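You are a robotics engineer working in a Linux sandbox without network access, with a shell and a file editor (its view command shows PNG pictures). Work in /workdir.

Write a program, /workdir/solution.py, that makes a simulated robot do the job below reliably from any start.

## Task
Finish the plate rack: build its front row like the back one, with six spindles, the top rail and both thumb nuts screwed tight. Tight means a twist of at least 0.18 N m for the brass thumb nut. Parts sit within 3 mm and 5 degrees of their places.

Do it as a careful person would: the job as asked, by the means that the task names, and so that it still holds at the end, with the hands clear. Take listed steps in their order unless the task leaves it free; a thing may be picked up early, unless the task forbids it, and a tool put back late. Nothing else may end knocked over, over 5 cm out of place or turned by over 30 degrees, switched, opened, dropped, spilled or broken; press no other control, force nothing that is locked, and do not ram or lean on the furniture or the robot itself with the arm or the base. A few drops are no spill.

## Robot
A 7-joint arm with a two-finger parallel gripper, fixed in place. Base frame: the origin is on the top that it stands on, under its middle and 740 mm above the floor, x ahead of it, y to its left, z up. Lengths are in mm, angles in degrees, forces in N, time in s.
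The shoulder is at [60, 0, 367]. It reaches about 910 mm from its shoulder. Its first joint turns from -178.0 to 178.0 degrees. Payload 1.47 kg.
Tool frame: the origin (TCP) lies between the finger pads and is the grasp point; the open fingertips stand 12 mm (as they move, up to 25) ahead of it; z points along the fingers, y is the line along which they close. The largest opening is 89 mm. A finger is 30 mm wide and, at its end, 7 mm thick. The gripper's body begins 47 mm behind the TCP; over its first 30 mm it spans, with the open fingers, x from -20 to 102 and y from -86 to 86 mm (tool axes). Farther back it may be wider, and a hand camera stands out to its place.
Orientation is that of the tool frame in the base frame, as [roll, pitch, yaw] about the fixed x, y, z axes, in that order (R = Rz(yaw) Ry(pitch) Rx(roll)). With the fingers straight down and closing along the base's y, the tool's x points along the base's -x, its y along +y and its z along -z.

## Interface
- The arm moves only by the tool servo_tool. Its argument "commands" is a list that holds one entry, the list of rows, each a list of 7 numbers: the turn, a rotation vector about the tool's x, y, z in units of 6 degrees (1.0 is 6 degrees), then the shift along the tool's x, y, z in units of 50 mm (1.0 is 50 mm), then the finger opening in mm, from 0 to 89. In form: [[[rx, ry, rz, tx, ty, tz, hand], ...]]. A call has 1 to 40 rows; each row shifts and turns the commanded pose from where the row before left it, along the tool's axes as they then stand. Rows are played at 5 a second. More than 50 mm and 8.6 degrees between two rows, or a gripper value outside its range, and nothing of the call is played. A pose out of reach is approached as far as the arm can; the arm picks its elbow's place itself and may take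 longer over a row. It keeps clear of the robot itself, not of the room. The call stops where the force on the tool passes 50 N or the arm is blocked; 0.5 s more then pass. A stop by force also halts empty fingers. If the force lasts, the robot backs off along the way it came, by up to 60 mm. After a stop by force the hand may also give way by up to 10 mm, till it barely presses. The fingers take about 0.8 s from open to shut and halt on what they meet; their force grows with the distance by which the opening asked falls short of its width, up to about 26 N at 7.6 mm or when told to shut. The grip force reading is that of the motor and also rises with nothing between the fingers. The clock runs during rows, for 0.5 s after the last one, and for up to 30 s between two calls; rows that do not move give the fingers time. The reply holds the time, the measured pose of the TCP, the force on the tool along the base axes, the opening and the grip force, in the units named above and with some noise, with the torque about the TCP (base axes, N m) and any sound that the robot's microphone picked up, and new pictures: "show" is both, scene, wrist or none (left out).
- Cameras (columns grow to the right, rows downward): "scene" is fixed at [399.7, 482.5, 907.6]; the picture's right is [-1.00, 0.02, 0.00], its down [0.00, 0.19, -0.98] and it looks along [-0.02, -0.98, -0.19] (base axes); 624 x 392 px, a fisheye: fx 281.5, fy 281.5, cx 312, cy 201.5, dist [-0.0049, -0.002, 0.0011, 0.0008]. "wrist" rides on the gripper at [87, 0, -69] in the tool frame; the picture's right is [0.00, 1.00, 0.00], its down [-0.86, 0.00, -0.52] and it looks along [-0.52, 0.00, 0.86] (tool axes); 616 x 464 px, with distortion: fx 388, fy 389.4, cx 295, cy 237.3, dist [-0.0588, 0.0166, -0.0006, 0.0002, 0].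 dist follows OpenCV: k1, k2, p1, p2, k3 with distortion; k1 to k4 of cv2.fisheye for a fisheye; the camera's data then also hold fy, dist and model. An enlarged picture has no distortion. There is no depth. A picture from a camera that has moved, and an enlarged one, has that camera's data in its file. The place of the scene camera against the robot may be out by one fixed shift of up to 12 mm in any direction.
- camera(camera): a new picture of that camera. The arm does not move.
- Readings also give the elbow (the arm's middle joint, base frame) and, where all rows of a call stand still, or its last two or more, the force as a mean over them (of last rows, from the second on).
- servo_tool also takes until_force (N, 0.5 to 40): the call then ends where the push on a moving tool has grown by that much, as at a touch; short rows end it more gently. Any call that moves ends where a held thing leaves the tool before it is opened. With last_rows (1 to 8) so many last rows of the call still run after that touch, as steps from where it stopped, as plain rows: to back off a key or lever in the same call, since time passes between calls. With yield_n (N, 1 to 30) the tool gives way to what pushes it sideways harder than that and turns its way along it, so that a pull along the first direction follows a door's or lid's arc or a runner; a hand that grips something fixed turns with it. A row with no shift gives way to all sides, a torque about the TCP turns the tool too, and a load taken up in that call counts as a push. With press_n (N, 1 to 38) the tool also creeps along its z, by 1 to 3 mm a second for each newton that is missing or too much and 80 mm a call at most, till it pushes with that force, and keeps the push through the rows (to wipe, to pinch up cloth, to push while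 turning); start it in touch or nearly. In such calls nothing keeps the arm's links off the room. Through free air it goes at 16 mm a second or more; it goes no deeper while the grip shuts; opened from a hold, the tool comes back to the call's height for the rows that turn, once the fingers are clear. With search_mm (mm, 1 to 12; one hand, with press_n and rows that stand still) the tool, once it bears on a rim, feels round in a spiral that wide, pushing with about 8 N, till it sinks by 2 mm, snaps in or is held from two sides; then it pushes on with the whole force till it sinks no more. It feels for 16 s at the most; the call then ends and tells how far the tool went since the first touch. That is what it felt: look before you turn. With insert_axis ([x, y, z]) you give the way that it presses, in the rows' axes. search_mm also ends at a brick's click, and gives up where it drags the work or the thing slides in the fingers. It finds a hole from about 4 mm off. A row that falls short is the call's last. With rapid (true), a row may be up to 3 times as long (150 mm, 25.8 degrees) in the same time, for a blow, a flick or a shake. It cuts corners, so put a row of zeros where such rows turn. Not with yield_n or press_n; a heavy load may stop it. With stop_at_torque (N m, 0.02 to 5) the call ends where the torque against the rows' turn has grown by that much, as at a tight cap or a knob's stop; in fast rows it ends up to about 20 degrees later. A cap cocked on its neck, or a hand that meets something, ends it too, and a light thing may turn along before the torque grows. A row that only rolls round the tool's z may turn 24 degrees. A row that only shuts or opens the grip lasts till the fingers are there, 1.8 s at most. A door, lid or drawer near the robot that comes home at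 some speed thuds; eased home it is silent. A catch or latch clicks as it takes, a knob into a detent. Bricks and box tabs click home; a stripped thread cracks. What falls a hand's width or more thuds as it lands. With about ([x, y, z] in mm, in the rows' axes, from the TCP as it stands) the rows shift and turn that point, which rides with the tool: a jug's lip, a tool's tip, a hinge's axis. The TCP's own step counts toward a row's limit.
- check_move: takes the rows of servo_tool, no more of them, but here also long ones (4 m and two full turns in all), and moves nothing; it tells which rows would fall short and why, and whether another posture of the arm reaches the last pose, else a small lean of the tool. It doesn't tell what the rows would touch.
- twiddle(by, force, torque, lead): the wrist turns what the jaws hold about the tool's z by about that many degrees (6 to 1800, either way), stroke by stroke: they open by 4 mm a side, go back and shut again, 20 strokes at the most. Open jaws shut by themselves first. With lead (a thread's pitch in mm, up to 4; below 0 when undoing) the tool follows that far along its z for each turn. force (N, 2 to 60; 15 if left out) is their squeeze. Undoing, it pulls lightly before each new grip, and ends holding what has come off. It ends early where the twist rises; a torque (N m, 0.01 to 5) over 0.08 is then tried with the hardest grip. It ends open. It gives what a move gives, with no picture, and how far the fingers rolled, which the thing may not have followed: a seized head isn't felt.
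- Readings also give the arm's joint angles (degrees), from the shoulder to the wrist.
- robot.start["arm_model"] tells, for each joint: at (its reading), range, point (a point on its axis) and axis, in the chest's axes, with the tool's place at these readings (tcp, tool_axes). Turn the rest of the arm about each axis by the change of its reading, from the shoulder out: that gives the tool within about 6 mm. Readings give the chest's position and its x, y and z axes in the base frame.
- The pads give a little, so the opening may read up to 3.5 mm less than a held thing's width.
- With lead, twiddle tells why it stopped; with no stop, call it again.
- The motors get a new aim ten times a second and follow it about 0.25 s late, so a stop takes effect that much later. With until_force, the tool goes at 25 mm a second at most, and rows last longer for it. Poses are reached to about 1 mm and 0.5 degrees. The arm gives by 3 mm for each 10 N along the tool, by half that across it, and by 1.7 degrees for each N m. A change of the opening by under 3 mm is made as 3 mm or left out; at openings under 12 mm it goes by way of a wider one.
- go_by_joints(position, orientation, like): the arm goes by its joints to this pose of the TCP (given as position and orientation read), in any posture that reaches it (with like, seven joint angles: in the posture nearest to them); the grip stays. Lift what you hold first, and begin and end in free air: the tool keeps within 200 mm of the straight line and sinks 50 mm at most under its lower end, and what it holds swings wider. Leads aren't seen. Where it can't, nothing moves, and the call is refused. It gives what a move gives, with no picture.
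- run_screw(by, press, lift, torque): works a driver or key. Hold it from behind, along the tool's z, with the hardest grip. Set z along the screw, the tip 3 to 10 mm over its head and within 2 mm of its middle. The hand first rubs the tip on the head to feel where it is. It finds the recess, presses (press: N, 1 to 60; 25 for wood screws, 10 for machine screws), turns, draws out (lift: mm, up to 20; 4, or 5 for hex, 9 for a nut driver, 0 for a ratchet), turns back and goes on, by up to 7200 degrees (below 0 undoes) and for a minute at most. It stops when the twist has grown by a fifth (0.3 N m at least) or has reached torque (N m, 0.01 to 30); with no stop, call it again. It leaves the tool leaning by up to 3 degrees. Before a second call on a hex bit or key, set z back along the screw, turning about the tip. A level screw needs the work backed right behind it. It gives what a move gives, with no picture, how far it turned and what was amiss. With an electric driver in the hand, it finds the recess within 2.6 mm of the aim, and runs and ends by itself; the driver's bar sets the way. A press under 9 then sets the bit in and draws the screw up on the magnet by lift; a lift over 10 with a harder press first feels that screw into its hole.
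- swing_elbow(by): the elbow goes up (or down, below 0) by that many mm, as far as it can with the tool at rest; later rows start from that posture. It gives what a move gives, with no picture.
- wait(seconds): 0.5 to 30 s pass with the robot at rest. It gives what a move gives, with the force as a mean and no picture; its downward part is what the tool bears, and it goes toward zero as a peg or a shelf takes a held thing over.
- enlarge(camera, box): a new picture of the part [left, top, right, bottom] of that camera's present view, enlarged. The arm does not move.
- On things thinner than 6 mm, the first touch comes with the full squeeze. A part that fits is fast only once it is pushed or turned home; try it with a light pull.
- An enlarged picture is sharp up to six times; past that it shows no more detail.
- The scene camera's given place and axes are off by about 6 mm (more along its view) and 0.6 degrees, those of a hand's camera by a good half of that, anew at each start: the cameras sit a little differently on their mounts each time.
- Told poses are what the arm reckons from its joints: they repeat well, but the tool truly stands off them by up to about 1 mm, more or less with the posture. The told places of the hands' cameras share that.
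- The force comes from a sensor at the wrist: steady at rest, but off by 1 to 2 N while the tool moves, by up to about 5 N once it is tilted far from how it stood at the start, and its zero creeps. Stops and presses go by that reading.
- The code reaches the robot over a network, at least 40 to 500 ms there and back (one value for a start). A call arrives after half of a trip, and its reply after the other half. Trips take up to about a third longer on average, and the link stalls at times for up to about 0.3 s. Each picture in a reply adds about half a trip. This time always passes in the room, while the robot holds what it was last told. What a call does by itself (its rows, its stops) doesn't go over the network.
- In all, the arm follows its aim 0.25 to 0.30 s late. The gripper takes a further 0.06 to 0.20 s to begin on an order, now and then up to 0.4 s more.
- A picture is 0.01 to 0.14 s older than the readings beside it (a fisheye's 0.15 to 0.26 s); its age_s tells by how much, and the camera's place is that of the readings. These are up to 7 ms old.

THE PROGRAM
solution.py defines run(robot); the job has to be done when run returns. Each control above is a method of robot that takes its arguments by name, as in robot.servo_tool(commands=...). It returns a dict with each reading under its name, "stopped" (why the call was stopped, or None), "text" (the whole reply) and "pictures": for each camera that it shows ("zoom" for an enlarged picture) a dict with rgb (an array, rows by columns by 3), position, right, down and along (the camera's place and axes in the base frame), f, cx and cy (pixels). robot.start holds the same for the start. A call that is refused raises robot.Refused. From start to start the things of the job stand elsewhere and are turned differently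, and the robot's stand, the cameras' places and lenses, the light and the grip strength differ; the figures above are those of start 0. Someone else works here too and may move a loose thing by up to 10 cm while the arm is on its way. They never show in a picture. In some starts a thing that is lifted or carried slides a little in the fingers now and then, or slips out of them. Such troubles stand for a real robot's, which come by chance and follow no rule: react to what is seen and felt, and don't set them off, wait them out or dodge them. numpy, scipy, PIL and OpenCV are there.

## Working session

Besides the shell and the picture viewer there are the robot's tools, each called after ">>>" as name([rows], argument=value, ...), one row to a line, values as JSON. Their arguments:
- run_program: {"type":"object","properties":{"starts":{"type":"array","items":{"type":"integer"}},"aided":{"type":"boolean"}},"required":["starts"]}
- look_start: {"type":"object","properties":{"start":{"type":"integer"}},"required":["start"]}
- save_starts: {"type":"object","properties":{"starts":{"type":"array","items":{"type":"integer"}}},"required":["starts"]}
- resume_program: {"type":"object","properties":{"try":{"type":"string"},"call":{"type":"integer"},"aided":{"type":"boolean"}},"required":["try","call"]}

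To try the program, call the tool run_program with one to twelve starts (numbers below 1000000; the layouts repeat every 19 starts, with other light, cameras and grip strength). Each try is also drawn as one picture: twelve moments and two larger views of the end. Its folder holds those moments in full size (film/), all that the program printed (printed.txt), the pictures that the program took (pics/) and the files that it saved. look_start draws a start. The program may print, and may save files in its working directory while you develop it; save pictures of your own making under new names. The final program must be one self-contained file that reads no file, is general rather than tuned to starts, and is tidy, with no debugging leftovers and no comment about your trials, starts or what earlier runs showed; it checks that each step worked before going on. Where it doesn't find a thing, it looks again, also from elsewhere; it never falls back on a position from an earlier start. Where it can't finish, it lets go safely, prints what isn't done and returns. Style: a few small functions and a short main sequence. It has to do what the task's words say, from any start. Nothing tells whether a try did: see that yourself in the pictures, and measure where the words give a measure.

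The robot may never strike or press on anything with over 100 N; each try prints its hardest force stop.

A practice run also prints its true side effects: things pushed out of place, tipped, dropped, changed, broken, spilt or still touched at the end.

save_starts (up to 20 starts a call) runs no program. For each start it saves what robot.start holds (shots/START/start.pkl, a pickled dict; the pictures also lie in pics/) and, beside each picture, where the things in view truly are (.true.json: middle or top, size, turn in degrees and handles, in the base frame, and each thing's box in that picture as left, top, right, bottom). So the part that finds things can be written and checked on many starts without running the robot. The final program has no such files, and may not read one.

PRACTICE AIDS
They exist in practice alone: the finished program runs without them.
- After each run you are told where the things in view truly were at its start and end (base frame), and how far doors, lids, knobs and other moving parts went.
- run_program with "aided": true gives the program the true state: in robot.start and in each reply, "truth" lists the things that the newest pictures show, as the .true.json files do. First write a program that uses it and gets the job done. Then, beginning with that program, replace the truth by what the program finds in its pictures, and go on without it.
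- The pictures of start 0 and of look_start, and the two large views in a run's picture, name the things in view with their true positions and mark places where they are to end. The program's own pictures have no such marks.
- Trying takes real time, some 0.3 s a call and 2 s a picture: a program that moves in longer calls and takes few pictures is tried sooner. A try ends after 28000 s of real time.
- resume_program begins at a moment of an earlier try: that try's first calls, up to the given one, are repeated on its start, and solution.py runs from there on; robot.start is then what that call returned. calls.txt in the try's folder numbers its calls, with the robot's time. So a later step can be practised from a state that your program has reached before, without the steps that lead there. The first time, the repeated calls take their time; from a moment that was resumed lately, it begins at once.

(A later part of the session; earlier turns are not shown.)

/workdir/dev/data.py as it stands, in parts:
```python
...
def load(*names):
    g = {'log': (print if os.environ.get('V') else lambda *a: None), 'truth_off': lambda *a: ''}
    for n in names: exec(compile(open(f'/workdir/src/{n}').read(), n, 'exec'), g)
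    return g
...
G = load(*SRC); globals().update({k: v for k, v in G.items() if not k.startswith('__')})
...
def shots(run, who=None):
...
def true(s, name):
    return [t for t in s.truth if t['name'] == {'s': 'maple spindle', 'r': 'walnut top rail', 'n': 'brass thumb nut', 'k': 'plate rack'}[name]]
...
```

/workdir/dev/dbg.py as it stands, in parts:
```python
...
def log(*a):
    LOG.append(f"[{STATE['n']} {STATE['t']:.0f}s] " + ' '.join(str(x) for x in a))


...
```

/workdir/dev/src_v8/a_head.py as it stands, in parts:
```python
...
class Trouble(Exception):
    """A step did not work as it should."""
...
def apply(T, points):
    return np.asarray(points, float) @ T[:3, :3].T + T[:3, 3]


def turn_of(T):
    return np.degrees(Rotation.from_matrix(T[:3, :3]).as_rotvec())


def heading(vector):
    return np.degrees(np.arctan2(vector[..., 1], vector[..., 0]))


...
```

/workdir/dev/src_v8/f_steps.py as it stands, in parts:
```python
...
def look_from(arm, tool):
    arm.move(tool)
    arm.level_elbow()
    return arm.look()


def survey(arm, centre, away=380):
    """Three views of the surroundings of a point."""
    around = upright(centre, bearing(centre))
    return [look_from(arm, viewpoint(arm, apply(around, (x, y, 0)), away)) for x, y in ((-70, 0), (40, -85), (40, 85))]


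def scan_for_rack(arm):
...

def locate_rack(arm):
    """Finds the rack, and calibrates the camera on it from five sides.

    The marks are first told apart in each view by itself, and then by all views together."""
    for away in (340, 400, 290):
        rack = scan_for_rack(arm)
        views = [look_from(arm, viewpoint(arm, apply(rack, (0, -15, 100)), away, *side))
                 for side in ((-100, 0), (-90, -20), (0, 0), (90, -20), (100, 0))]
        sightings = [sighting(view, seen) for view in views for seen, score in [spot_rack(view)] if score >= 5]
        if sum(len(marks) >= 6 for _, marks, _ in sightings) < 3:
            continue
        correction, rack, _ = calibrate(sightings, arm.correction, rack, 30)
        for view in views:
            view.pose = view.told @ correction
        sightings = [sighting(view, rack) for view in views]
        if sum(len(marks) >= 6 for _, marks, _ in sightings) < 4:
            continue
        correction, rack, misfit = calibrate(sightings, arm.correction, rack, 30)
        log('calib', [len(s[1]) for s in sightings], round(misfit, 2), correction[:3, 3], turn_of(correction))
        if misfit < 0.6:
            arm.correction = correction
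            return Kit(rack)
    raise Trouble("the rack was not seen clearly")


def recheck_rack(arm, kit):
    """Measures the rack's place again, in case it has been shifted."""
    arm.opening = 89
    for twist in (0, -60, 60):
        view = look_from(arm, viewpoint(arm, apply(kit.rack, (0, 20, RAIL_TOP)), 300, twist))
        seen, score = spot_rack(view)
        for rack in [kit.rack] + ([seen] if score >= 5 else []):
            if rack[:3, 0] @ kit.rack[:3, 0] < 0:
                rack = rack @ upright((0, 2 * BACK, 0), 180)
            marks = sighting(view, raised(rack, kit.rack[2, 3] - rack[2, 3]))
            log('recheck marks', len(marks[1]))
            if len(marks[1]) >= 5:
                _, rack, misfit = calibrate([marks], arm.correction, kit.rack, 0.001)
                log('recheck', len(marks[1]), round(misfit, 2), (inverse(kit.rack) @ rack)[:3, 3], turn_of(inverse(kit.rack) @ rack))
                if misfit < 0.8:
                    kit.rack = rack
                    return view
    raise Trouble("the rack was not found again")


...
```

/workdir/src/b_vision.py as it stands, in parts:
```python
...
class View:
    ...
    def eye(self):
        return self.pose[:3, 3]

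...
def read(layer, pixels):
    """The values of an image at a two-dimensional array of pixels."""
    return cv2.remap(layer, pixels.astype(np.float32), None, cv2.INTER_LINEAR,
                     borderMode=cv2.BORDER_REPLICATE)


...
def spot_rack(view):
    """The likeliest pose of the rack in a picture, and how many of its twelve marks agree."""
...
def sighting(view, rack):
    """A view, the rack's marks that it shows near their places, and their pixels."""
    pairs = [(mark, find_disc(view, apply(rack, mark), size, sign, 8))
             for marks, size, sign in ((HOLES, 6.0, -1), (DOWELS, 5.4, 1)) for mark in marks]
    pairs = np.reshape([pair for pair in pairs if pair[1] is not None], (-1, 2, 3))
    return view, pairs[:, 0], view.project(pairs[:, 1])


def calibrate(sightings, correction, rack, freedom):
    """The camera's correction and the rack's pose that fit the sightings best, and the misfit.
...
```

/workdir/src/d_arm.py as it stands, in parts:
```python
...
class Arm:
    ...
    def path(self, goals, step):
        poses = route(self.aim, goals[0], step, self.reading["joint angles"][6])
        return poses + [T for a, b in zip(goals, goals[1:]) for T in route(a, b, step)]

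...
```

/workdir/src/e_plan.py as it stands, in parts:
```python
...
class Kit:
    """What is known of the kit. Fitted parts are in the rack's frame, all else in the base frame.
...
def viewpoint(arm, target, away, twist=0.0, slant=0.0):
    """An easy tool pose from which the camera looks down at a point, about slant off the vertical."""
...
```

```bash
cd /workdir; export OMP_NUM_THREADS=1; cat > dev/t74.py <<'E'
import sys; sys.path.insert(0,'dev')
from data import *
import scipy.optimize as so
def spy(*a,**k):
    r=so.least_squares(*a,**k); print('      nfev',r.nfev,'status',r.status,'cost',round(r.cost,2),'sd',np.sqrt(np.diag(np.linalg.inv(r.jac.T@r.jac))).round(2)*0.2); return r
G['least_squares']=spy
for run in sorted(sum([glob.glob('runs/'+a) for a in sys.argv[1:]],[])):
    D=pickle.load(open(run+'/calls.pkl','rb')); rack=next(c for c in D['calls'] if c.get('kit'))['kit']['rack']
    S=[s for s in shots(run,['locate_rack']) if 'scan_for_rack' not in s.who]
    t=true(S[-1],'k')[0]; T=np.array([*t['centre'][:2],t['foot_top_z'][0]])
    V=[s.load() for s in S]; W=[s.load() for s in shots(run,['survey'])[:6]]
    sg=[sighting(v,rack) for v in V]; sw=[x for x in (sighting(v,rack) for v in W) if len(x[1])]
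    print(run)
    for name,ss,c0 in (('5 from id',sg,np.eye(4)),('5 from result',sg,D['correction']),('11',sg+sw,D['correction']),('survey only',sw,D['correction'])):
        c,r,m=calibrate(ss,c0,rack,30); print('  ',name,round(m,2),'rack-true',(r[:3,3]-T).round(1),round(heading(r[:3,0])-t['yaw'],2),c[:3,3],turn_of(c))
E
python dev/t74.py '053_start177' '046_start158' '045_start150'
```

```text
runs/045_start150
      nfev 9 status 2 cost 4.91 sd [0.29 0.21 0.32 0.03 0.05 0.2  0.27 0.07 0.04 0.2 ]
   5 from id 0.27 rack-true [ 0.8 -0.7  0.1] 0.58 [-1.4  -0.14  0.46] [-0.24  0.3  -0.49]
      nfev 4 status 2 cost 4.91 sd [0.29 0.21 0.32 0.03 0.05 0.2  0.27 0.07 0.04 0.2 ]
   5 from result 0.27 rack-true [ 0.8 -0.7  0.1] 0.58 [-1.4  -0.14  0.46] [-0.24  0.3  -0.49]
      nfev 9 status 2 cost 8.99 sd [0.15 0.14 0.24 0.02 0.02 0.01 0.23 0.04 0.04 0.02]
   11 0.19 rack-true [ 0.7 -0.9 -0.1] -0.05 [-0.07  0.15  0.25] [-0.19  0.07  0.1 ]
      nfev 15 status 2 cost 2.26 sd [0.44 0.39 0.68 0.04 0.03 0.04 0.71 0.49 0.31 0.05]
   survey only 0.15 rack-true [-0.7  0.8 -0.9] 0.0 [-0.93 -0.01  1.43] [-0.16 -0.1  -0.07]
runs/046_start158
      nfev 11 status 2 cost 1.02 sd [0.2  0.16 0.23 0.02 0.03 0.14 0.2  0.05 0.03 0.14]
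   5 from id 0.08 rack-true [0.4 0.3 0.8] -0.26 [-2.45 -0.91 -3.26] [-0.12  0.12  0.11]
      nfev 3 status 2 cost 1.01 sd [0.2  0.16 0.23 0.02 0.03 0.14 0.2  0.05 0.03 0.14]
   5 from result 0.08 rack-true [0.4 0.3 0.8] -0.26 [-2.46 -0.91 -3.26] [-0.12  0.12  0.11]
      nfev 8 status 2 cost 3.72 sd [0.13 0.13 0.21 0.02 0.02 0.01 0.19 0.03 0.03 0.02]
   11 0.14 rack-true [0.4 0.3 0.6] -0.2 [-2.05 -0.54 -3.54] [-0.05  0.05  0.04]
      nfev 14 status 2 cost 0.47 sd [0.36 0.35 0.67 0.03 0.04 0.02 0.68 0.3  0.25 0.04]
   survey only 0.09 rack-true [-0.5 -1.   2.4] -0.29 [-1.89  0.77 -4.92] [-0.07  0.01  0.09]
runs/053_start177
      nfev 14 status 2 cost 5.11 sd [0.3  0.23 0.32 0.03 0.05 0.2  0.25 0.08 0.04 0.2 ]
   5 from id 0.25 rack-true [-0.9  0.2 -0.2] -1.28 [-1.59 -3.55 -2.48] [-0.07 -0.02  0.51]
      nfev 4 status 2 cost 5.09 sd [0.3  0.23 0.32 0.03 0.05 0.2  0.25 0.08 0.04 0.2 ]
   5 from result 0.25 rack-true [-0.9  0.2 -0.2] -1.28 [-1.59 -3.55 -2.48] [-0.07 -0.02  0.5 ]
      nfev 10 status 2 cost 8.18 sd [0.16 0.16 0.25 0.02 0.02 0.02 0.23 0.04 0.04 0.03]
   11 0.26 rack-true [-0.9  0.5  0.4] -0.24 [-2.41 -2.89 -3.51] [ 0.01  0.1  -0.49]
      nfev 14 status 2 cost 1.23 sd [0.38 0.4  1.05 0.04 0.04 0.02 1.16 0.31 0.24 0.04]
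   survey only 0.12 rack-true [-0.1 -1.2  2.4] -0.34 [-1.23 -1.45 -5.59] [ 0.05  0.14 -0.38]
```

```bash
cd /workdir; export OMP_NUM_THREADS=1; python - <<'E'
p='src/f_steps.py'; s=open(p).read()
old=s[s.index('def locate_rack('):s.index('def recheck_rack(')]
new='''def locate_rack(arm):
    """Finds the rack, and calibrates the camera on it from five sides and from over both its ends.

    The marks are first told apart in each view by itself, and then by all views together."""
    for away in (340, 400, 290):
        rack = scan_for_rack(arm)
        views = [look_from(arm, viewpoint(arm, apply(rack, (0, -15, 100)), away, *side))
                 for side in ((-100, 0), (-90, -20), (0, 0), (90, -20), (100, 0))]
        sightings = [sighting(view, seen) for view in views for seen, score in [spot_rack(view)] if score >= 5]
        if sum(len(marks) >= 6 for _, marks, _ in sightings) < 3:
            continue
        correction, rack, _ = calibrate(sightings, arm.correction, rack, 30)
        views += survey(arm, apply(rack, (-170, -20, 60))) + survey(arm, apply(rack, (170, -20, 60)))
        for view in views:
            view.pose = view.told @ correction
        sightings = [sighting(view, rack) for view in views]
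        correction, rack, misfit = calibrate(sightings, arm.correction, rack, 30)
        log('calib', [len(s[1]) for s in sightings], round(misfit, 2), correction[:3, 3], turn_of(correction))
        if misfit < 0.6 and sum(len(marks) >= 6 for _, marks, _ in sightings) >= 4:
            arm.correction = correction
            return Kit(rack)
    raise Trouble("the rack was not seen clearly")


'''
s=s.replace(old,new); open(p,'w').write(s)
E
python dev/calls.py runs/053_start176 452 458 | cut -c1-260; rm -f pics/m.png; python dev/show.py '053_start176:466,469,473,476,552,555,558,561'
```

```text
452 servo_tool ['play', 'feel_down', 'close_on'] 761.1 [162.0, -192.0, 46.3] [-179.7, 24.1, -86.2] [0.4, 0.7, 0.2] 42.0   []
453 servo_tool ['play', 'grip', 'close_on'] 762.7 [161.9, -191.8, 46.4] [-179.7, 24.0, -86.1] [0.4, 0.7, 0.4] 25.7   []
454 servo_tool ['play', 'move', 'lift'] 765.1 [162.0, -191.7, 107.4] [-179.7, 24.0, -86.1] [0.2, 0.6, -0.5] 25.7   []
455 servo_tool ['play', 'move', 'put_on_top'] 767.1 [165.3, -254.2, 247.9] [-179.6, 23.9, -86.2] [0.2, 0.5, -0.2] 0.0 stopped in row 7: the held thing left the tool; th thud [([108.0, -58.0, 11.0], 164)]
456 servo_tool ['play', 'grip', 'release'] 768.6 [165.2, -254.4, 247.9] [-179.7, 24.0, -86.2] [0.3, 0.6, 0.1] 13.9   [([107.0, -52.0, 8.0], 180)]
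457 check_move ['can_reach', '<lambda>', 'way_up'] None None None None None   [([107.0, -52.0, 8.0], 180)]
458 check_move ['can_reach', '<lambda>', 'way_up'] None None None None None   [([107.0, -52.0, 8.0], 180)]
```

View /workdir/pics/m.png

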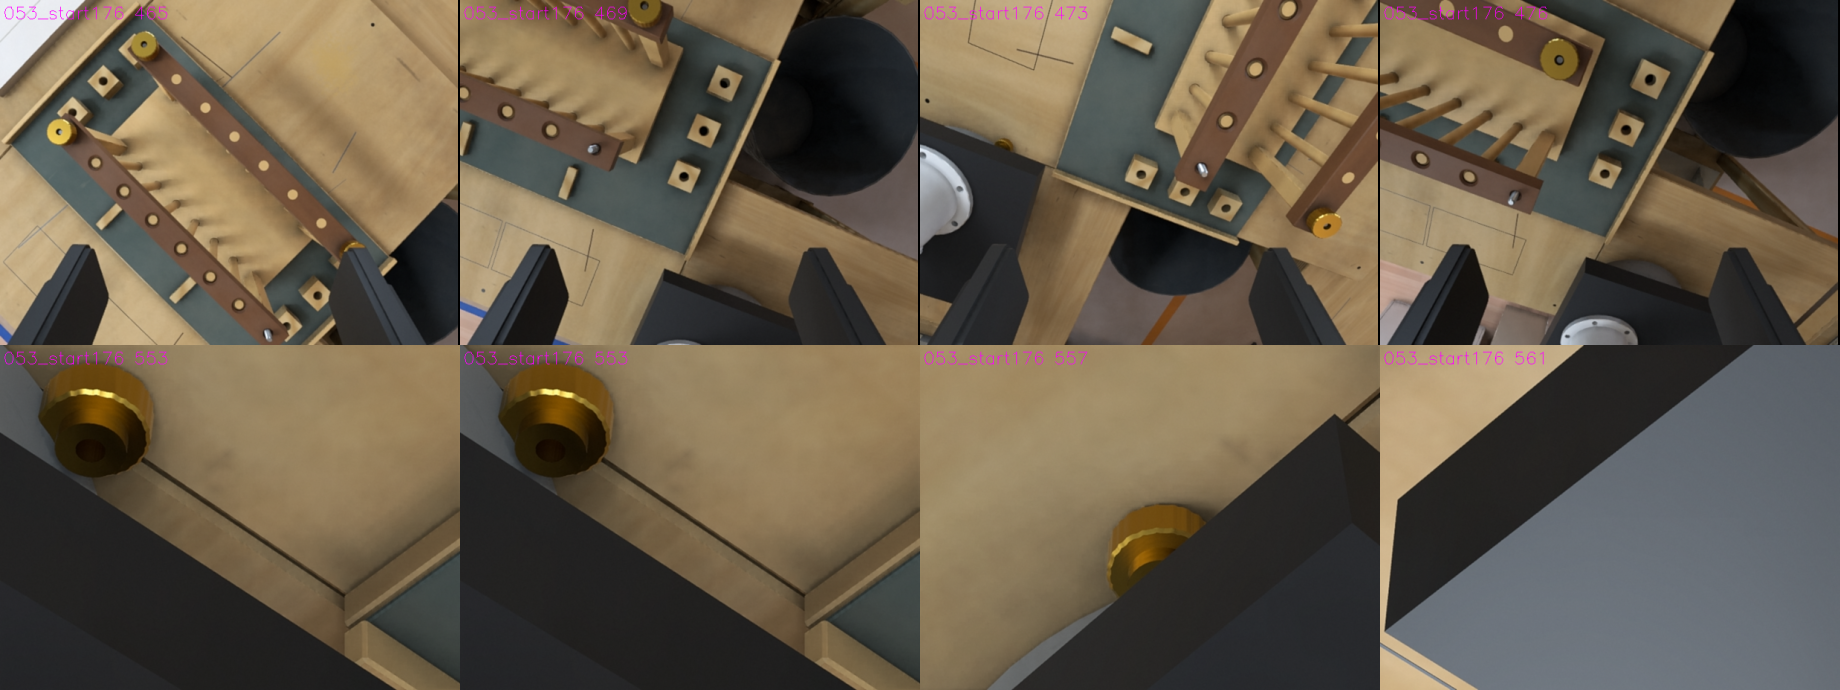

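```bash
cd /workdir; ls; wc -l src/*.py; cat dev/build.sh; cat dev/dbg.py
```

```text
__pycache__
dev
pics
runs
shots
solution.py
src
start0
  130 src/a_head.py
  292 src/b_vision.py
  305 src/c_parts.py
  144 src/d_arm.py
  309 src/e_plan.py
   98 src/f_steps.py
  193 src/g_handling.py
   89 src/h_recovery.py
  105 src/i_job.py
 1665 total
#!/bin/sh
cd /workdir; cat src/*.py "$@" dev/dbg.py > solution.py; python -m py_compile solution.py && wc -l solution.py


# ================================================================ development wrapper
import pickle, traceback
np.set_printoptions(precision=1, suppress=True, linewidth=200)
LOG, CALLS, STATE = [], [], {'truth': [], 'n': 0, 't': 0}
NAMES = {'spindle': 'maple spindle', 'top rail': 'walnut top rail', 'thumb nut': 'brass thumb nut'}


def log(*a):
    LOG.append(f"[{STATE['n']} {STATE['t']:.0f}s] " + ' '.join(str(x) for x in a))


def truth_off(kind, T):
    c = apply(T, (0, 0, kind.size[2] / 2))
    ts = [t for t in STATE['truth'] if t['name'] == NAMES[kind.name]]
    if not ts: return ''
    t = min(ts, key=lambda t: np.linalg.norm(t['centre'] - c))
    return f"true-seen {t['centre'] - c} tilt {t['tilt']}"


def snapshot():
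    def plain(v):
        if isinstance(v, type): return '@' + v.__name__
        if isinstance(v, (list, tuple)): return type(v)(plain(x) for x in v)
        if isinstance(v, dict): return {plain(a): plain(b) for a, b in v.items()}
        return v
    return plain(vars(STATE['kit'])) if 'kit' in STATE else None


def restore(robot, blob):
    import base64
    def live(v):
        if isinstance(v, str) and v[:1] == '@': return globals()[v[1:]]
        if isinstance(v, (list, tuple)): return type(v)(live(x) for x in v)
        if isinstance(v, dict): return {live(a): live(b) for a, b in v.items()}
        return v
    state, correction, mount = pickle.loads(base64.b64decode(blob))
    arm = Arm(robot); arm.correction = correction; arm.mount = mount
    arm.opening = 0 if arm.reading['finger_force'] > 8 else arm.reading['opening']
    kit = Kit(state['rack']); vars(kit).update(live(state))
    return arm, kit


class Spy:
    def __init__(s, robot):
        s.robot, s.start, s.Refused = robot, robot.start, robot.Refused
        if 'wrist' not in s.start.get('pictures', {}):
            s.start = dict(robot.wait(seconds=0.5), pictures=robot.camera(camera='wrist')['pictures'])
        s.note('start', {}, s.start)

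    def note(s, name, k, r):
        if r.get('truth'):
            STATE['truth'] = r['truth']
        STATE['t'] = r.get('time_s', STATE['t'])
        import sys
        f, who = sys._getframe(2), []
        while f and f.f_code.co_name != 'run':
            who.append(f.f_code.co_name); f = f.f_back
        CALLS.append(dict(n=STATE['n'], name=name, who=who, args={a: b for a, b in k.items() if a != 'commands'},
                          r={a: b for a, b in r.items() if a != 'pictures'}, kit=snapshot(),
                          pics={c: {a: b for a, b in p.items() if a != 'rgb'} for c, p in r.get('pictures', {}).items()}))
        odd = {a: str(b)[:150] for a, b in r.items() if a == 'heard' or ('out of reach' in a and name != 'swing_elbow') or 'rolled' in a or 'went since' in a}
        if odd or (r.get('stopped') and ('until_force' not in k or 'left' in r['stopped'])) or name == 'twiddle':
            log('  !', name, who[:3], (r.get('stopped') or '')[:90], odd, r.get('position'), r.get('opening'), r.get('joint angles') if 'reach' in str(odd) else '')

    def __getattr__(s, name):
        def call(**k):
            r = getattr(s.robot, name)(**k)
            STATE['n'] += 1
            s.note(name, k, r)
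            return r
        return call


_run, _Arm, _Kit = run, Arm, Kit


class Arm(_Arm):
    def __init__(s, robot):
        super().__init__(robot); STATE['arm'] = s


class Kit(_Kit):
    def __init__(s, rack):
        super().__init__(rack); STATE['kit'] = s


def odd_things():
    R = inverse(STATE['kit'].rack)
    return [(t['name'].split()[-1], apply(R, t['centre']).round().tolist(), round(wrapped(t['yaw'] + heading(R[:3, 0]))), t['tilt']) for t in STATE['truth'] if t['name'] in NAMES.values()
            and (t['tilt'] > 2 or 'spindle' not in t['name'] or min(abs(abs(apply(R, t['centre'])[0]) - 240), abs(apply(R, t['centre'])[1] + 60)) > 8)]


def run(robot):
    spy = Spy(robot)
    try:
        _run(spy)
    except Exception as e:
        log('EXC', traceback.format_exc()[-500:])
        print(LOG[-1].strip().split('\n')[-1][:150])
    open('log.txt', 'w').write('\n'.join(LOG) + '\n')
    pickle.dump(dict(calls=CALLS, correction=STATE['arm'].correction, mount=STATE['arm'].mount, extra=STATE.get('extra')), open('calls.pkl', 'wb'))
    print('end', STATE['n'], STATE['t'])
```

```bash
cd /workdir; cat src/a_head.py src/b_vision.py
```

```text
"""Finish the plate rack: six spindles, the top rail and two thumb nuts.

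Everything is found with the hand camera. The rack's holes and dowel ends locate the rack and
calibrate that camera. Each part is measured just before it is taken and again in the fingers
just before it is fitted. Poses are 4 x 4 matrices in the base frame; mm and degrees throughout.
"""
from itertools import combinations, product

import cv2
import numpy as np
from scipy import ndimage
from scipy.optimize import least_squares
from scipy.spatial import cKDTree
from scipy.spatial.transform import Rotation

# The kit. The rack's frame has x along the rows, y towards the finished row, z up from the mat.
ROW = np.arange(-105.0, 106.0, 42.0)
FRONT, BACK, POST = -60.0, 60.0, 147.0
BASE_TOP, HOLE_FLOOR, RAIL_TOP, STUD_TIP = 22.0, 4.0, 178.0, 191.0
HOLES = np.array([[x, FRONT, BASE_TOP - 0.5] for x in ROW])
DOWELS = np.array([[x, BACK, RAIL_TOP] for x in ROW])
SPINDLE_LENGTH, RAIL_HEIGHT, NUT_HEIGHT = 172.0, 18.0, 16.0
TABLE, HOLDER_TOP, RAIL_REST = -14.0, 24.0, 10.0
NUT_LEAD_IN, THREAD_PITCH = 7.0, 1.0
TIGHT_TORQUE, FINAL_TORQUE = 0.2, 0.34
ATTEMPTS = 6
CLEAR = 245.0  # height of the TCP at which the empty hand passes over the whole kit

# The robot.
SHOULDER = np.array([60.0, 0.0, 367.0])
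UPPER_ARM, FOREARM, FOREARM_KINK, WRIST_OFFSET, HAND_LENGTH = 297.7, 351.2, 12.75, 76.0, 247.0
PLINTH = (0.0, 47.0, 0.0), (260.0, 315.0, 100.0)
FINGERTIP = 25.2
CAMERA_TILT = 31.0
UP = np.array([0.0, 0.0, 1.0])


class Trouble(Exception):
    """A step did not work as it should."""


# ---------------------------------------------------------------- geometry

def pose(position=(0, 0, 0), turn=(0, 0, 0)):
    """A pose from a position and a rotation vector."""
    T = np.eye(4)
    T[:3, :3] = Rotation.from_rotvec(np.radians(turn)).as_matrix()
    T[:3, 3] = position
    return T


def upright(position, yaw):
    return pose(position, (0, 0, yaw))


def pointing_down(position, yaw, lean=0.0, roll=0.0):
    """A tool pose with its x towards yaw and the fingers swung that way by lean, and sideways by roll."""
    return upright(position, yaw) @ pose(turn=(180 + roll, 0, 0)) @ pose(turn=(0, lean, 0))


def along(point, direction):
    """A pose at a point with its z along a direction and its y level."""
    return upright(point, heading(direction)) @ pose(turn=(0, 90 - elevation(direction), 0))


def raised(T, height):
    return pose(UP * height) @ T


def backed(T, distance):
    return T @ pose((0, 0, -distance))


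def inverse(T):
    return np.linalg.inv(T)


def apply(T, points):
    return np.asarray(points, float) @ T[:3, :3].T + T[:3, 3]


def turn_of(T):
    return np.degrees(Rotation.from_matrix(T[:3, :3]).as_rotvec())


def heading(vector):
    return np.degrees(np.arctan2(vector[..., 1], vector[..., 0]))


def elevation(vector):
    return np.degrees(np.arctan2(vector[2], np.hypot(*vector[:2])))


def bearing(point):
    return heading(point - SHOULDER)


def radius(point):
    return np.hypot(*(point - SHOULDER)[:2])


def polar(distance, angle, z):
    return apply(upright((*SHOULDER[:2], z), angle), (distance, 0, 0))


def wrapped(angle):
    return (angle + 180) % 360 - 180


def unit(vector):
    return vector / np.maximum(np.linalg.norm(vector, axis=-1, keepdims=True), 1e-9)


def dot(a, b):
    return np.sum(a * b, -1, keepdims=True)


def angle_about(axis, a, b):
    return np.degrees(np.arctan2(dot(np.cross(a, b), axis), dot(a, b)))[..., 0]


def distance(a, b):
    return np.linalg.norm((a - b)[:3, 3])


def in_world(poses, points):
    """Points of a body at each of a stack of its poses."""
    return points @ np.swapaxes(poses[..., :3, :3], -1, -2) + poses[..., None, :3, 3]


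# ---------------------------------------------------------------- pictures

class View:
    """A picture of the hand camera, with the camera's corrected pose."""

    def __init__(self, picture, told, correction, opening=np.inf):
        self.rgb = picture["rgb"].astype(np.float32)
        self.light = np.log(self.rgb @ np.float32([0.5, 0.4, 0.1]) + 12)
        self.tint = np.log(cv2.GaussianBlur(self.rgb, (0, 0), 0.7) + 12)
        self.smooth = cv2.GaussianBlur(self.tint, (0, 0), 0.7)
        self.focal = np.array([picture["f"], picture.get("fy", picture["f"])])
        self.centre = np.array([picture["cx"], picture["cy"]])
        self.dist = np.array(picture.get("dist", np.zeros(5)), float)
        self.told, self.opening = told, opening
        self.pose = told @ correction
        self.covered = np.zeros(self.light.shape, np.uint8)

    @property
    def eye(self):
        return self.pose[:3, 3]

    def project(self, points):
        local = (np.asarray(points, float) - self.eye) @ self.pose[:3, :3]
        x, y = np.moveaxis(np.clip(local[..., :2] / np.maximum(local[..., 2:], 1e-3), -2, 2), -1, 0)
        k1, k2, p1, p2, k3 = self.dist
        r2 = x * x + y * y
        gain = 1 + r2 * (k1 + r2 * (k2 + r2 * k3))
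        bent = np.stack([x * gain + 2 * p1 * x * y + p2 * (r2 + 2 * x * x),
                         y * gain + 2 * p2 * x * y + p1 * (r2 + 2 * y * y)], -1)
        return bent * self.focal + self.centre

    def rays(self, pixels):
        bent = (np.reshape(pixels, (-1, 1, 2)) - self.centre) / self.focal
        flat = cv2.undistortPoints(bent, np.eye(3), self.dist).reshape(-1, 2)
        return np.column_stack([flat, np.ones(len(flat))]) @ self.pose[:3, :3].T

    def at_height(self, pixels, z):
        rays = self.rays(pixels)
        return self.eye + rays * ((z - self.eye[2]) / np.minimum(rays[:, 2:], -0.01))

    def scale(self, points):
        """Pixels for each mm at these points."""
        return self.focal[0] / np.maximum((points - self.eye) @ self.pose[:3, 2], 1.0)

    def contains(self, pixels):
        """Whether pixels lie in the picture, clear of the fingers and of what is covered."""
        x, y = np.moveaxis((pixels - self.centre) / self.focal, -1, 0)
        inside = np.all((pixels > 2) & (pixels < np.array(self.light.shape[::-1]) - 3), -1)
        columns, rows = np.moveaxis(pixels.astype(int) * inside[..., None], -1, 0)
        beside = abs(x) - self.opening / 250
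        return inside & (self.covered[rows, columns] == 0) & ((y < 0.1) | (beside < 0) | (beside > 0.05 + 0.8 * y))

    def cover(self, boxes, level):
        """Leaves out of the picture what the boxes hide of things that lie below a level."""
        for middle, half in boxes:
            corners = apply(middle, (half + 1) * list(product((-1, 1), repeat=3)))
            if corners[:, 2].max() > level:
                corners[:, 2] = np.maximum(corners[:, 2], level)
                cv2.fillConvexPoly(self.covered, cv2.convexHull(self.project(corners).astype(np.int32)), 1)

    def sample(self, layer, points):
        return read(layer, self.project(points))


def read(layer, pixels):
    """The values of an image at a two-dimensional array of pixels."""
    return cv2.remap(layer, pixels.astype(np.float32), None, cv2.INTER_LINEAR,
                     borderMode=cv2.BORDER_REPLICATE)


def grid(xs, ys, z=0.0):
    x, y = np.meshgrid(xs, ys)
    return np.stack([x, y, np.full(x.shape, float(z))], -1)


def peaks(score, spacing, floor):
    """The indices of the local maxima of an array, best first."""
    found = np.argwhere((score == ndimage.maximum_filter(score, spacing)) & (score > floor))
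    return found[np.argsort(-score[tuple(found.T)])]


def stand_out(layer, inside, around):
    """How much higher a layer is under one mask than under another, at each place."""
    return cv2.filter2D(layer, -1, np.float32(inside / inside.sum() - around / around.sum()))


# ---------------------------------------------------------------- round marks: holes and dowel ends

def blobs(view, sign):
    """Pixels and radii of the dark (sign -1) or light (sign 1) round spots in a picture."""
    sigmas = 2 * 1.3 ** np.arange(8)
    roundness = []
    for sigma in sigmas:
        smooth = cv2.GaussianBlur(-sign * view.light, (0, 0), sigma)
        xx, yy, xy = (cv2.Sobel(smooth, -1, *order) / 4 for order in ((2, 0), (0, 2), (1, 1)))
        roundness.append(sigma ** 2 * ((xx + yy) / 2 - np.hypot((xx - yy) / 2, xy)))
    found = peaks(np.array(roundness), (5, 7, 7), 0.05)[:120]
    return found[:, :0:-1].astype(float), 1.41 * sigmas[found[:, 0]]


def level_rows(view, pixels, radii):
    """The two ends of every level row of six spots that has the spindles' spacing and size."""
    rays = view.rays(pixels)
    drop = np.maximum(-rays[:, 2], 0.05)
    spots, sizes = rays[:, :2] / drop[:, None], radii / view.focal[0] / drop
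    a, b = np.triu_indices(len(spots), 1)
    depth = np.ptp(ROW) / np.maximum(np.linalg.norm(spots[a] - spots[b], axis=1), 1e-6)
    between = spots[a, None] + np.linspace(0.2, 0.8, 4)[:, None] * (spots[b] - spots[a])[:, None]
    misses = cKDTree(spots).query(between)[0] * depth[:, None]
    good = (((misses < 3).sum(1) >= 3) & (depth > 90) & (depth < 900)
            & (abs(sizes[a] * depth - 6.5) < 3.5) & (abs(sizes[b] * depth - 6.5) < 3.5))
    return [[view.eye + d * np.append(spots[k], -1) for k in (i, j)]
            for i, j, d in zip(a[good], b[good], depth[good])]


def spot_rack(view):
    """The likeliest pose of the rack in a picture, and how many of its twelve marks agree."""
    kinds = [(marks, *blobs(view, sign)) for marks, sign in ((HOLES, -1), (DOWELS, 1))]
    kinds = [kind for kind in kinds if len(kind[1]) >= 5]

    def agreement(rack):
        total = 0.0
        for marks, pixels, _ in kinds:
            marks = apply(rack, marks)
            misses = cKDTree(view.at_height(pixels, marks[0, 2])).query(marks)[0]
            total += np.maximum(0, 1 - (misses / 12) ** 2).sum()
        return total

    guesses = [upright((a + b) / 2, heading(b - a) + flip) @ pose(-marks.mean(0))
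               for marks, pixels, radii in kinds
               for a, b in level_rows(view, pixels, radii) for flip in (0, 180)]
    return max(((g, agreement(g)) for g in guesses), key=lambda g: g[1], default=(None, 0.0))


def find_disc(view, near, size, sign, reach):
    """The middle of a level dark or light disc of radius size within reach of a point, or None."""
    step = 0.5
    span = np.arange(-int((reach + 1.6 * size) / step), int((reach + 1.6 * size) / step) + 1) * step
    patch = grid(span, span)
    away = np.linalg.norm(patch, axis=-1)
    score = stand_out(sign * view.sample(view.light, near + patch), away < 0.9 * size,
                      (away > 1.1 * size) & (away < 1.45 * size))
    middle = near + patch.reshape(-1, 3)[np.argmax(np.where(away <= reach, score, -9))]
    spokes, radii = circle(1.0, count=40)[0], np.linspace(0.55, 1.45, 37) * size
    terms = np.column_stack([spokes[:, :2], np.ones(len(spokes))])
    for _ in range(2):
        profiles = sign * view.sample(view.light, middle + spokes[:, None] * radii[:, None])
        fall = -ndimage.gaussian_filter1d(profiles, 2, order=1, mode="nearest")
        steepest = np.maximum(fall - 0.6 * fall.max(1, keepdims=True), 1e-9)
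        rim, weight = steepest @ radii / steepest.sum(1), np.ones(len(spokes))
        for _ in range(5):
            dx, dy, found_size = np.linalg.lstsq(terms * weight[:, None], rim * weight, rcond=None)[0]
            error = rim - terms @ (dx, dy, found_size)
            weight = 1 / np.hypot(1, error / 0.25)
        middle = middle + (dx, dy, 0)
    clear = (abs(error) < 0.7) & (profiles[:, :8].mean(1) - profiles[:, -8:].mean(1) > 0.2)
    whole = view.contains(view.project(middle + size * spokes)).all()
    return middle if whole and clear.mean() > 0.8 and abs(found_size / size - 1) < 0.2 else None


def sighting(view, rack):
    """A view, the rack's marks that it shows near their places, and their pixels."""
    pairs = [(mark, find_disc(view, apply(rack, mark), size, sign, 8))
             for marks, size, sign in ((HOLES, 6.0, -1), (DOWELS, 5.4, 1)) for mark in marks]
    pairs = np.reshape([pair for pair in pairs if pair[1] is not None], (-1, 2, 3))
    return view, pairs[:, 0], view.project(pairs[:, 1])


def calibrate(sightings, correction, rack, freedom):
    """The camera's correction and the rack's pose that fit the sightings best, and the misfit.

    freedom is how far the camera and the rack's height may be off."""
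    def unpack(x):
        return correction @ pose(x[:3], x[3:6]), rack @ upright((*x[7:9], x[6]), x[9])

    def misfit(x):
        correction, placed = unpack(x)
        errors = [x[:7] * (1, 1, 1, 1, 1, 1, 0.1) / freedom]
        for view, marks, pixels in sightings:
            view.pose = view.told @ correction
            points = apply(placed, marks)
            errors.append(((view.project(points) - pixels) / view.scale(points)[:, None]).ravel())
        return np.concatenate(errors)

    best = least_squares(misfit, np.zeros(10), loss="soft_l1", f_scale=0.3)
    return *unpack(best.x), np.median(abs(best.fun[7:]))


# ---------------------------------------------------------------- outlines of the parts
# An outline is a pair of arrays in the part's frame: points, and the directions along it there.

def circle(size, centre=(0, 0, 0), count=24, towards=0.0, arc=360.0):
    angles = np.radians(towards + arc * ((np.arange(count) + 0.5) / count - 0.5))
    spokes = np.column_stack([np.cos(angles), np.sin(angles), np.zeros(count)])
    return centre + size * spokes, np.cross(UP, spokes)


def line(start, end, count):
    return np.linspace(start, end, count), np.tile(unit(np.subtract(end, start, dtype=float)), (count, 1))


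def joined(*outlines):
    return tuple(np.concatenate(arrays) for arrays in zip(*outlines))


def rectangle(length, width, z, counts):
    corners = np.array([(x * length / 2, y * width / 2, z) for x, y in ((-1, -1), (1, -1), (1, 1), (-1, 1))])
    return joined(*(line(a + 2 * unit(b - a), b - 2 * unit(b - a), count)
                    for a, b, count in zip(corners, np.roll(corners, -1, 0), 2 * counts)))


def flanks(eye, size, low, high, count):
    """The two edges of an upright cylinder as they are seen from eye."""
    side = size * unit(np.cross(UP, eye))
    return joined(*(line(s * side + UP * low, s * side + UP * high, count) for s in (-1, 1)))


def across(view, poses, outline):
    """The pixels of an outline at each of the poses, and steps of one mm across it there."""
    points = in_world(poses, outline[0])
    pixels = view.project(points)
    tangent = unit(view.project(in_world(poses, outline[0] + 0.1 * outline[1])) - pixels)
    return pixels, tangent[..., ::-1] * (1, -1) * view.scale(points)[..., None]


def edge_support(view, poses, outline, width):
    """For each pose, from 0 to 1: how clearly the picture has edges along the outline, within width."""
    support = []
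    for batch in np.array_split(poses, len(poses) // 4000 + 1):
        pixels, steps = across(view, batch, outline)
        over, along = (np.linalg.norm(read(view.smooth, pixels + step) - read(view.smooth, pixels - step), axis=-1)
                       for step in (width * steps, width * steps[..., ::-1] * (1, -1)))
        support.append(np.mean(np.maximum(over - along, 0) / (over + 0.08) * view.contains(pixels), -1))
    return np.concatenate(support)


def nearest_edges(view, T, outline, reach):
    """For each point of an outline: the pixel of the clearest edge nearby, the way across, a weight."""
    (pixels,), (steps,) = across(view, T[None], outline)
    offsets = np.linspace(-1.5 * reach, 1.5 * reach, 61)
    profiles = read(view.rgb, pixels[:, None] + steps[:, None] * offsets[:, None])
    blur = max(2.0, 0.6 / (view.scale(apply(T, outline[0].mean(0))) * (offsets[1] - offsets[0])))
    slope = np.linalg.norm(ndimage.gaussian_filter1d(profiles, blur, 1, order=1, mode="nearest"), axis=-1)
    best = np.argmax(slope * np.exp(-0.5 * (offsets / reach) ** 2), 1)[:, None]
    height = np.take_along_axis(slope, best, 1)
    crest = np.maximum(slope - 0.7 * height, 1e-9) * (abs(np.arange(61) - best) <= 2 * blur)
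    contrast = 2.5 * blur * height[:, 0] / (2 * profiles.mean((1, 2)) + 40)
    weight = contrast ** 2 / (contrast ** 2 + 0.06 ** 2) * view.contains(pixels)
    found = pixels + steps * (crest @ offsets / crest.sum(1))[:, None]
    return found, steps / (np.sum(steps ** 2, 1, keepdims=True) + 1e-9), weight


def fit_outline(views, shape, guess, freedom, reach=1.5):
    """The pose near guess at which shape(eye) lies on the pictures' edges, and the share that does.

    freedom tells how far the part may be off along and about each of its own axes."""
    outlines = [shape(apply(inverse(guess), view.eye)) for view in views]
    x = np.zeros(6)

    def placed(x):
        return guess @ pose(*(x * freedom).reshape(2, 3))

    def gaps(x, edges):
        return np.concatenate([np.sum((view.project(apply(placed(x), outline[0])) - found) * way, 1)
                               for view, outline, (found, way, _) in zip(views, outlines, edges)])

    for within in (reach, 0.6 * reach, 0.4 * reach):
        edges = [nearest_edges(view, placed(x), outline, within) for view, outline in zip(views, outlines)]
        weight = np.concatenate([edge[2] for edge in edges])
        for _ in range(4):
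            gap = gaps(x, edges)
            slopes = np.column_stack([(gaps(x + d, edges) - gap) / 0.01 for d in 0.01 * np.eye(6)])
            trust = weight / (1 + (gap / (0.3 * within)) ** 2) / 0.4 ** 2
            x = x - np.linalg.solve(slopes.T * trust @ slopes + np.eye(6), slopes.T * trust @ gap + x)
    seen = sum(view.contains(view.project(apply(placed(x), o[0]))).sum() for view, o in zip(views, outlines))
    return placed(x), np.sum(weight * (abs(gaps(x, edges)) < 0.3 * reach)) / max(seen, 20)


def refit(views, shape, guess, others, freedom, reach=2.0):
    """As fit_outline, but where that fits poorly it also tries the likeliest of some other poses."""
    best, share = fit_outline(views, shape, guess, freedom, reach)
    if share > 0.75:
        return best, share
    support = sum(edge_support(view, others, shape(apply(inverse(guess), view.eye)), 1.0) for view in views)
    ends, fits = in_world(others, shape(UP)[0][::10]), [(best, share, 0.12)]
    for _ in range(6):
        k = np.argmax(support)
        fits.append((*fit_outline(views, shape, others[k], freedom, reach), 0.0))
        support[abs(ends - ends[k]).max((1, 2)) < 5] = 0
    return max(fits, key=lambda fit: fit[1] + fit[2])[:2]
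```

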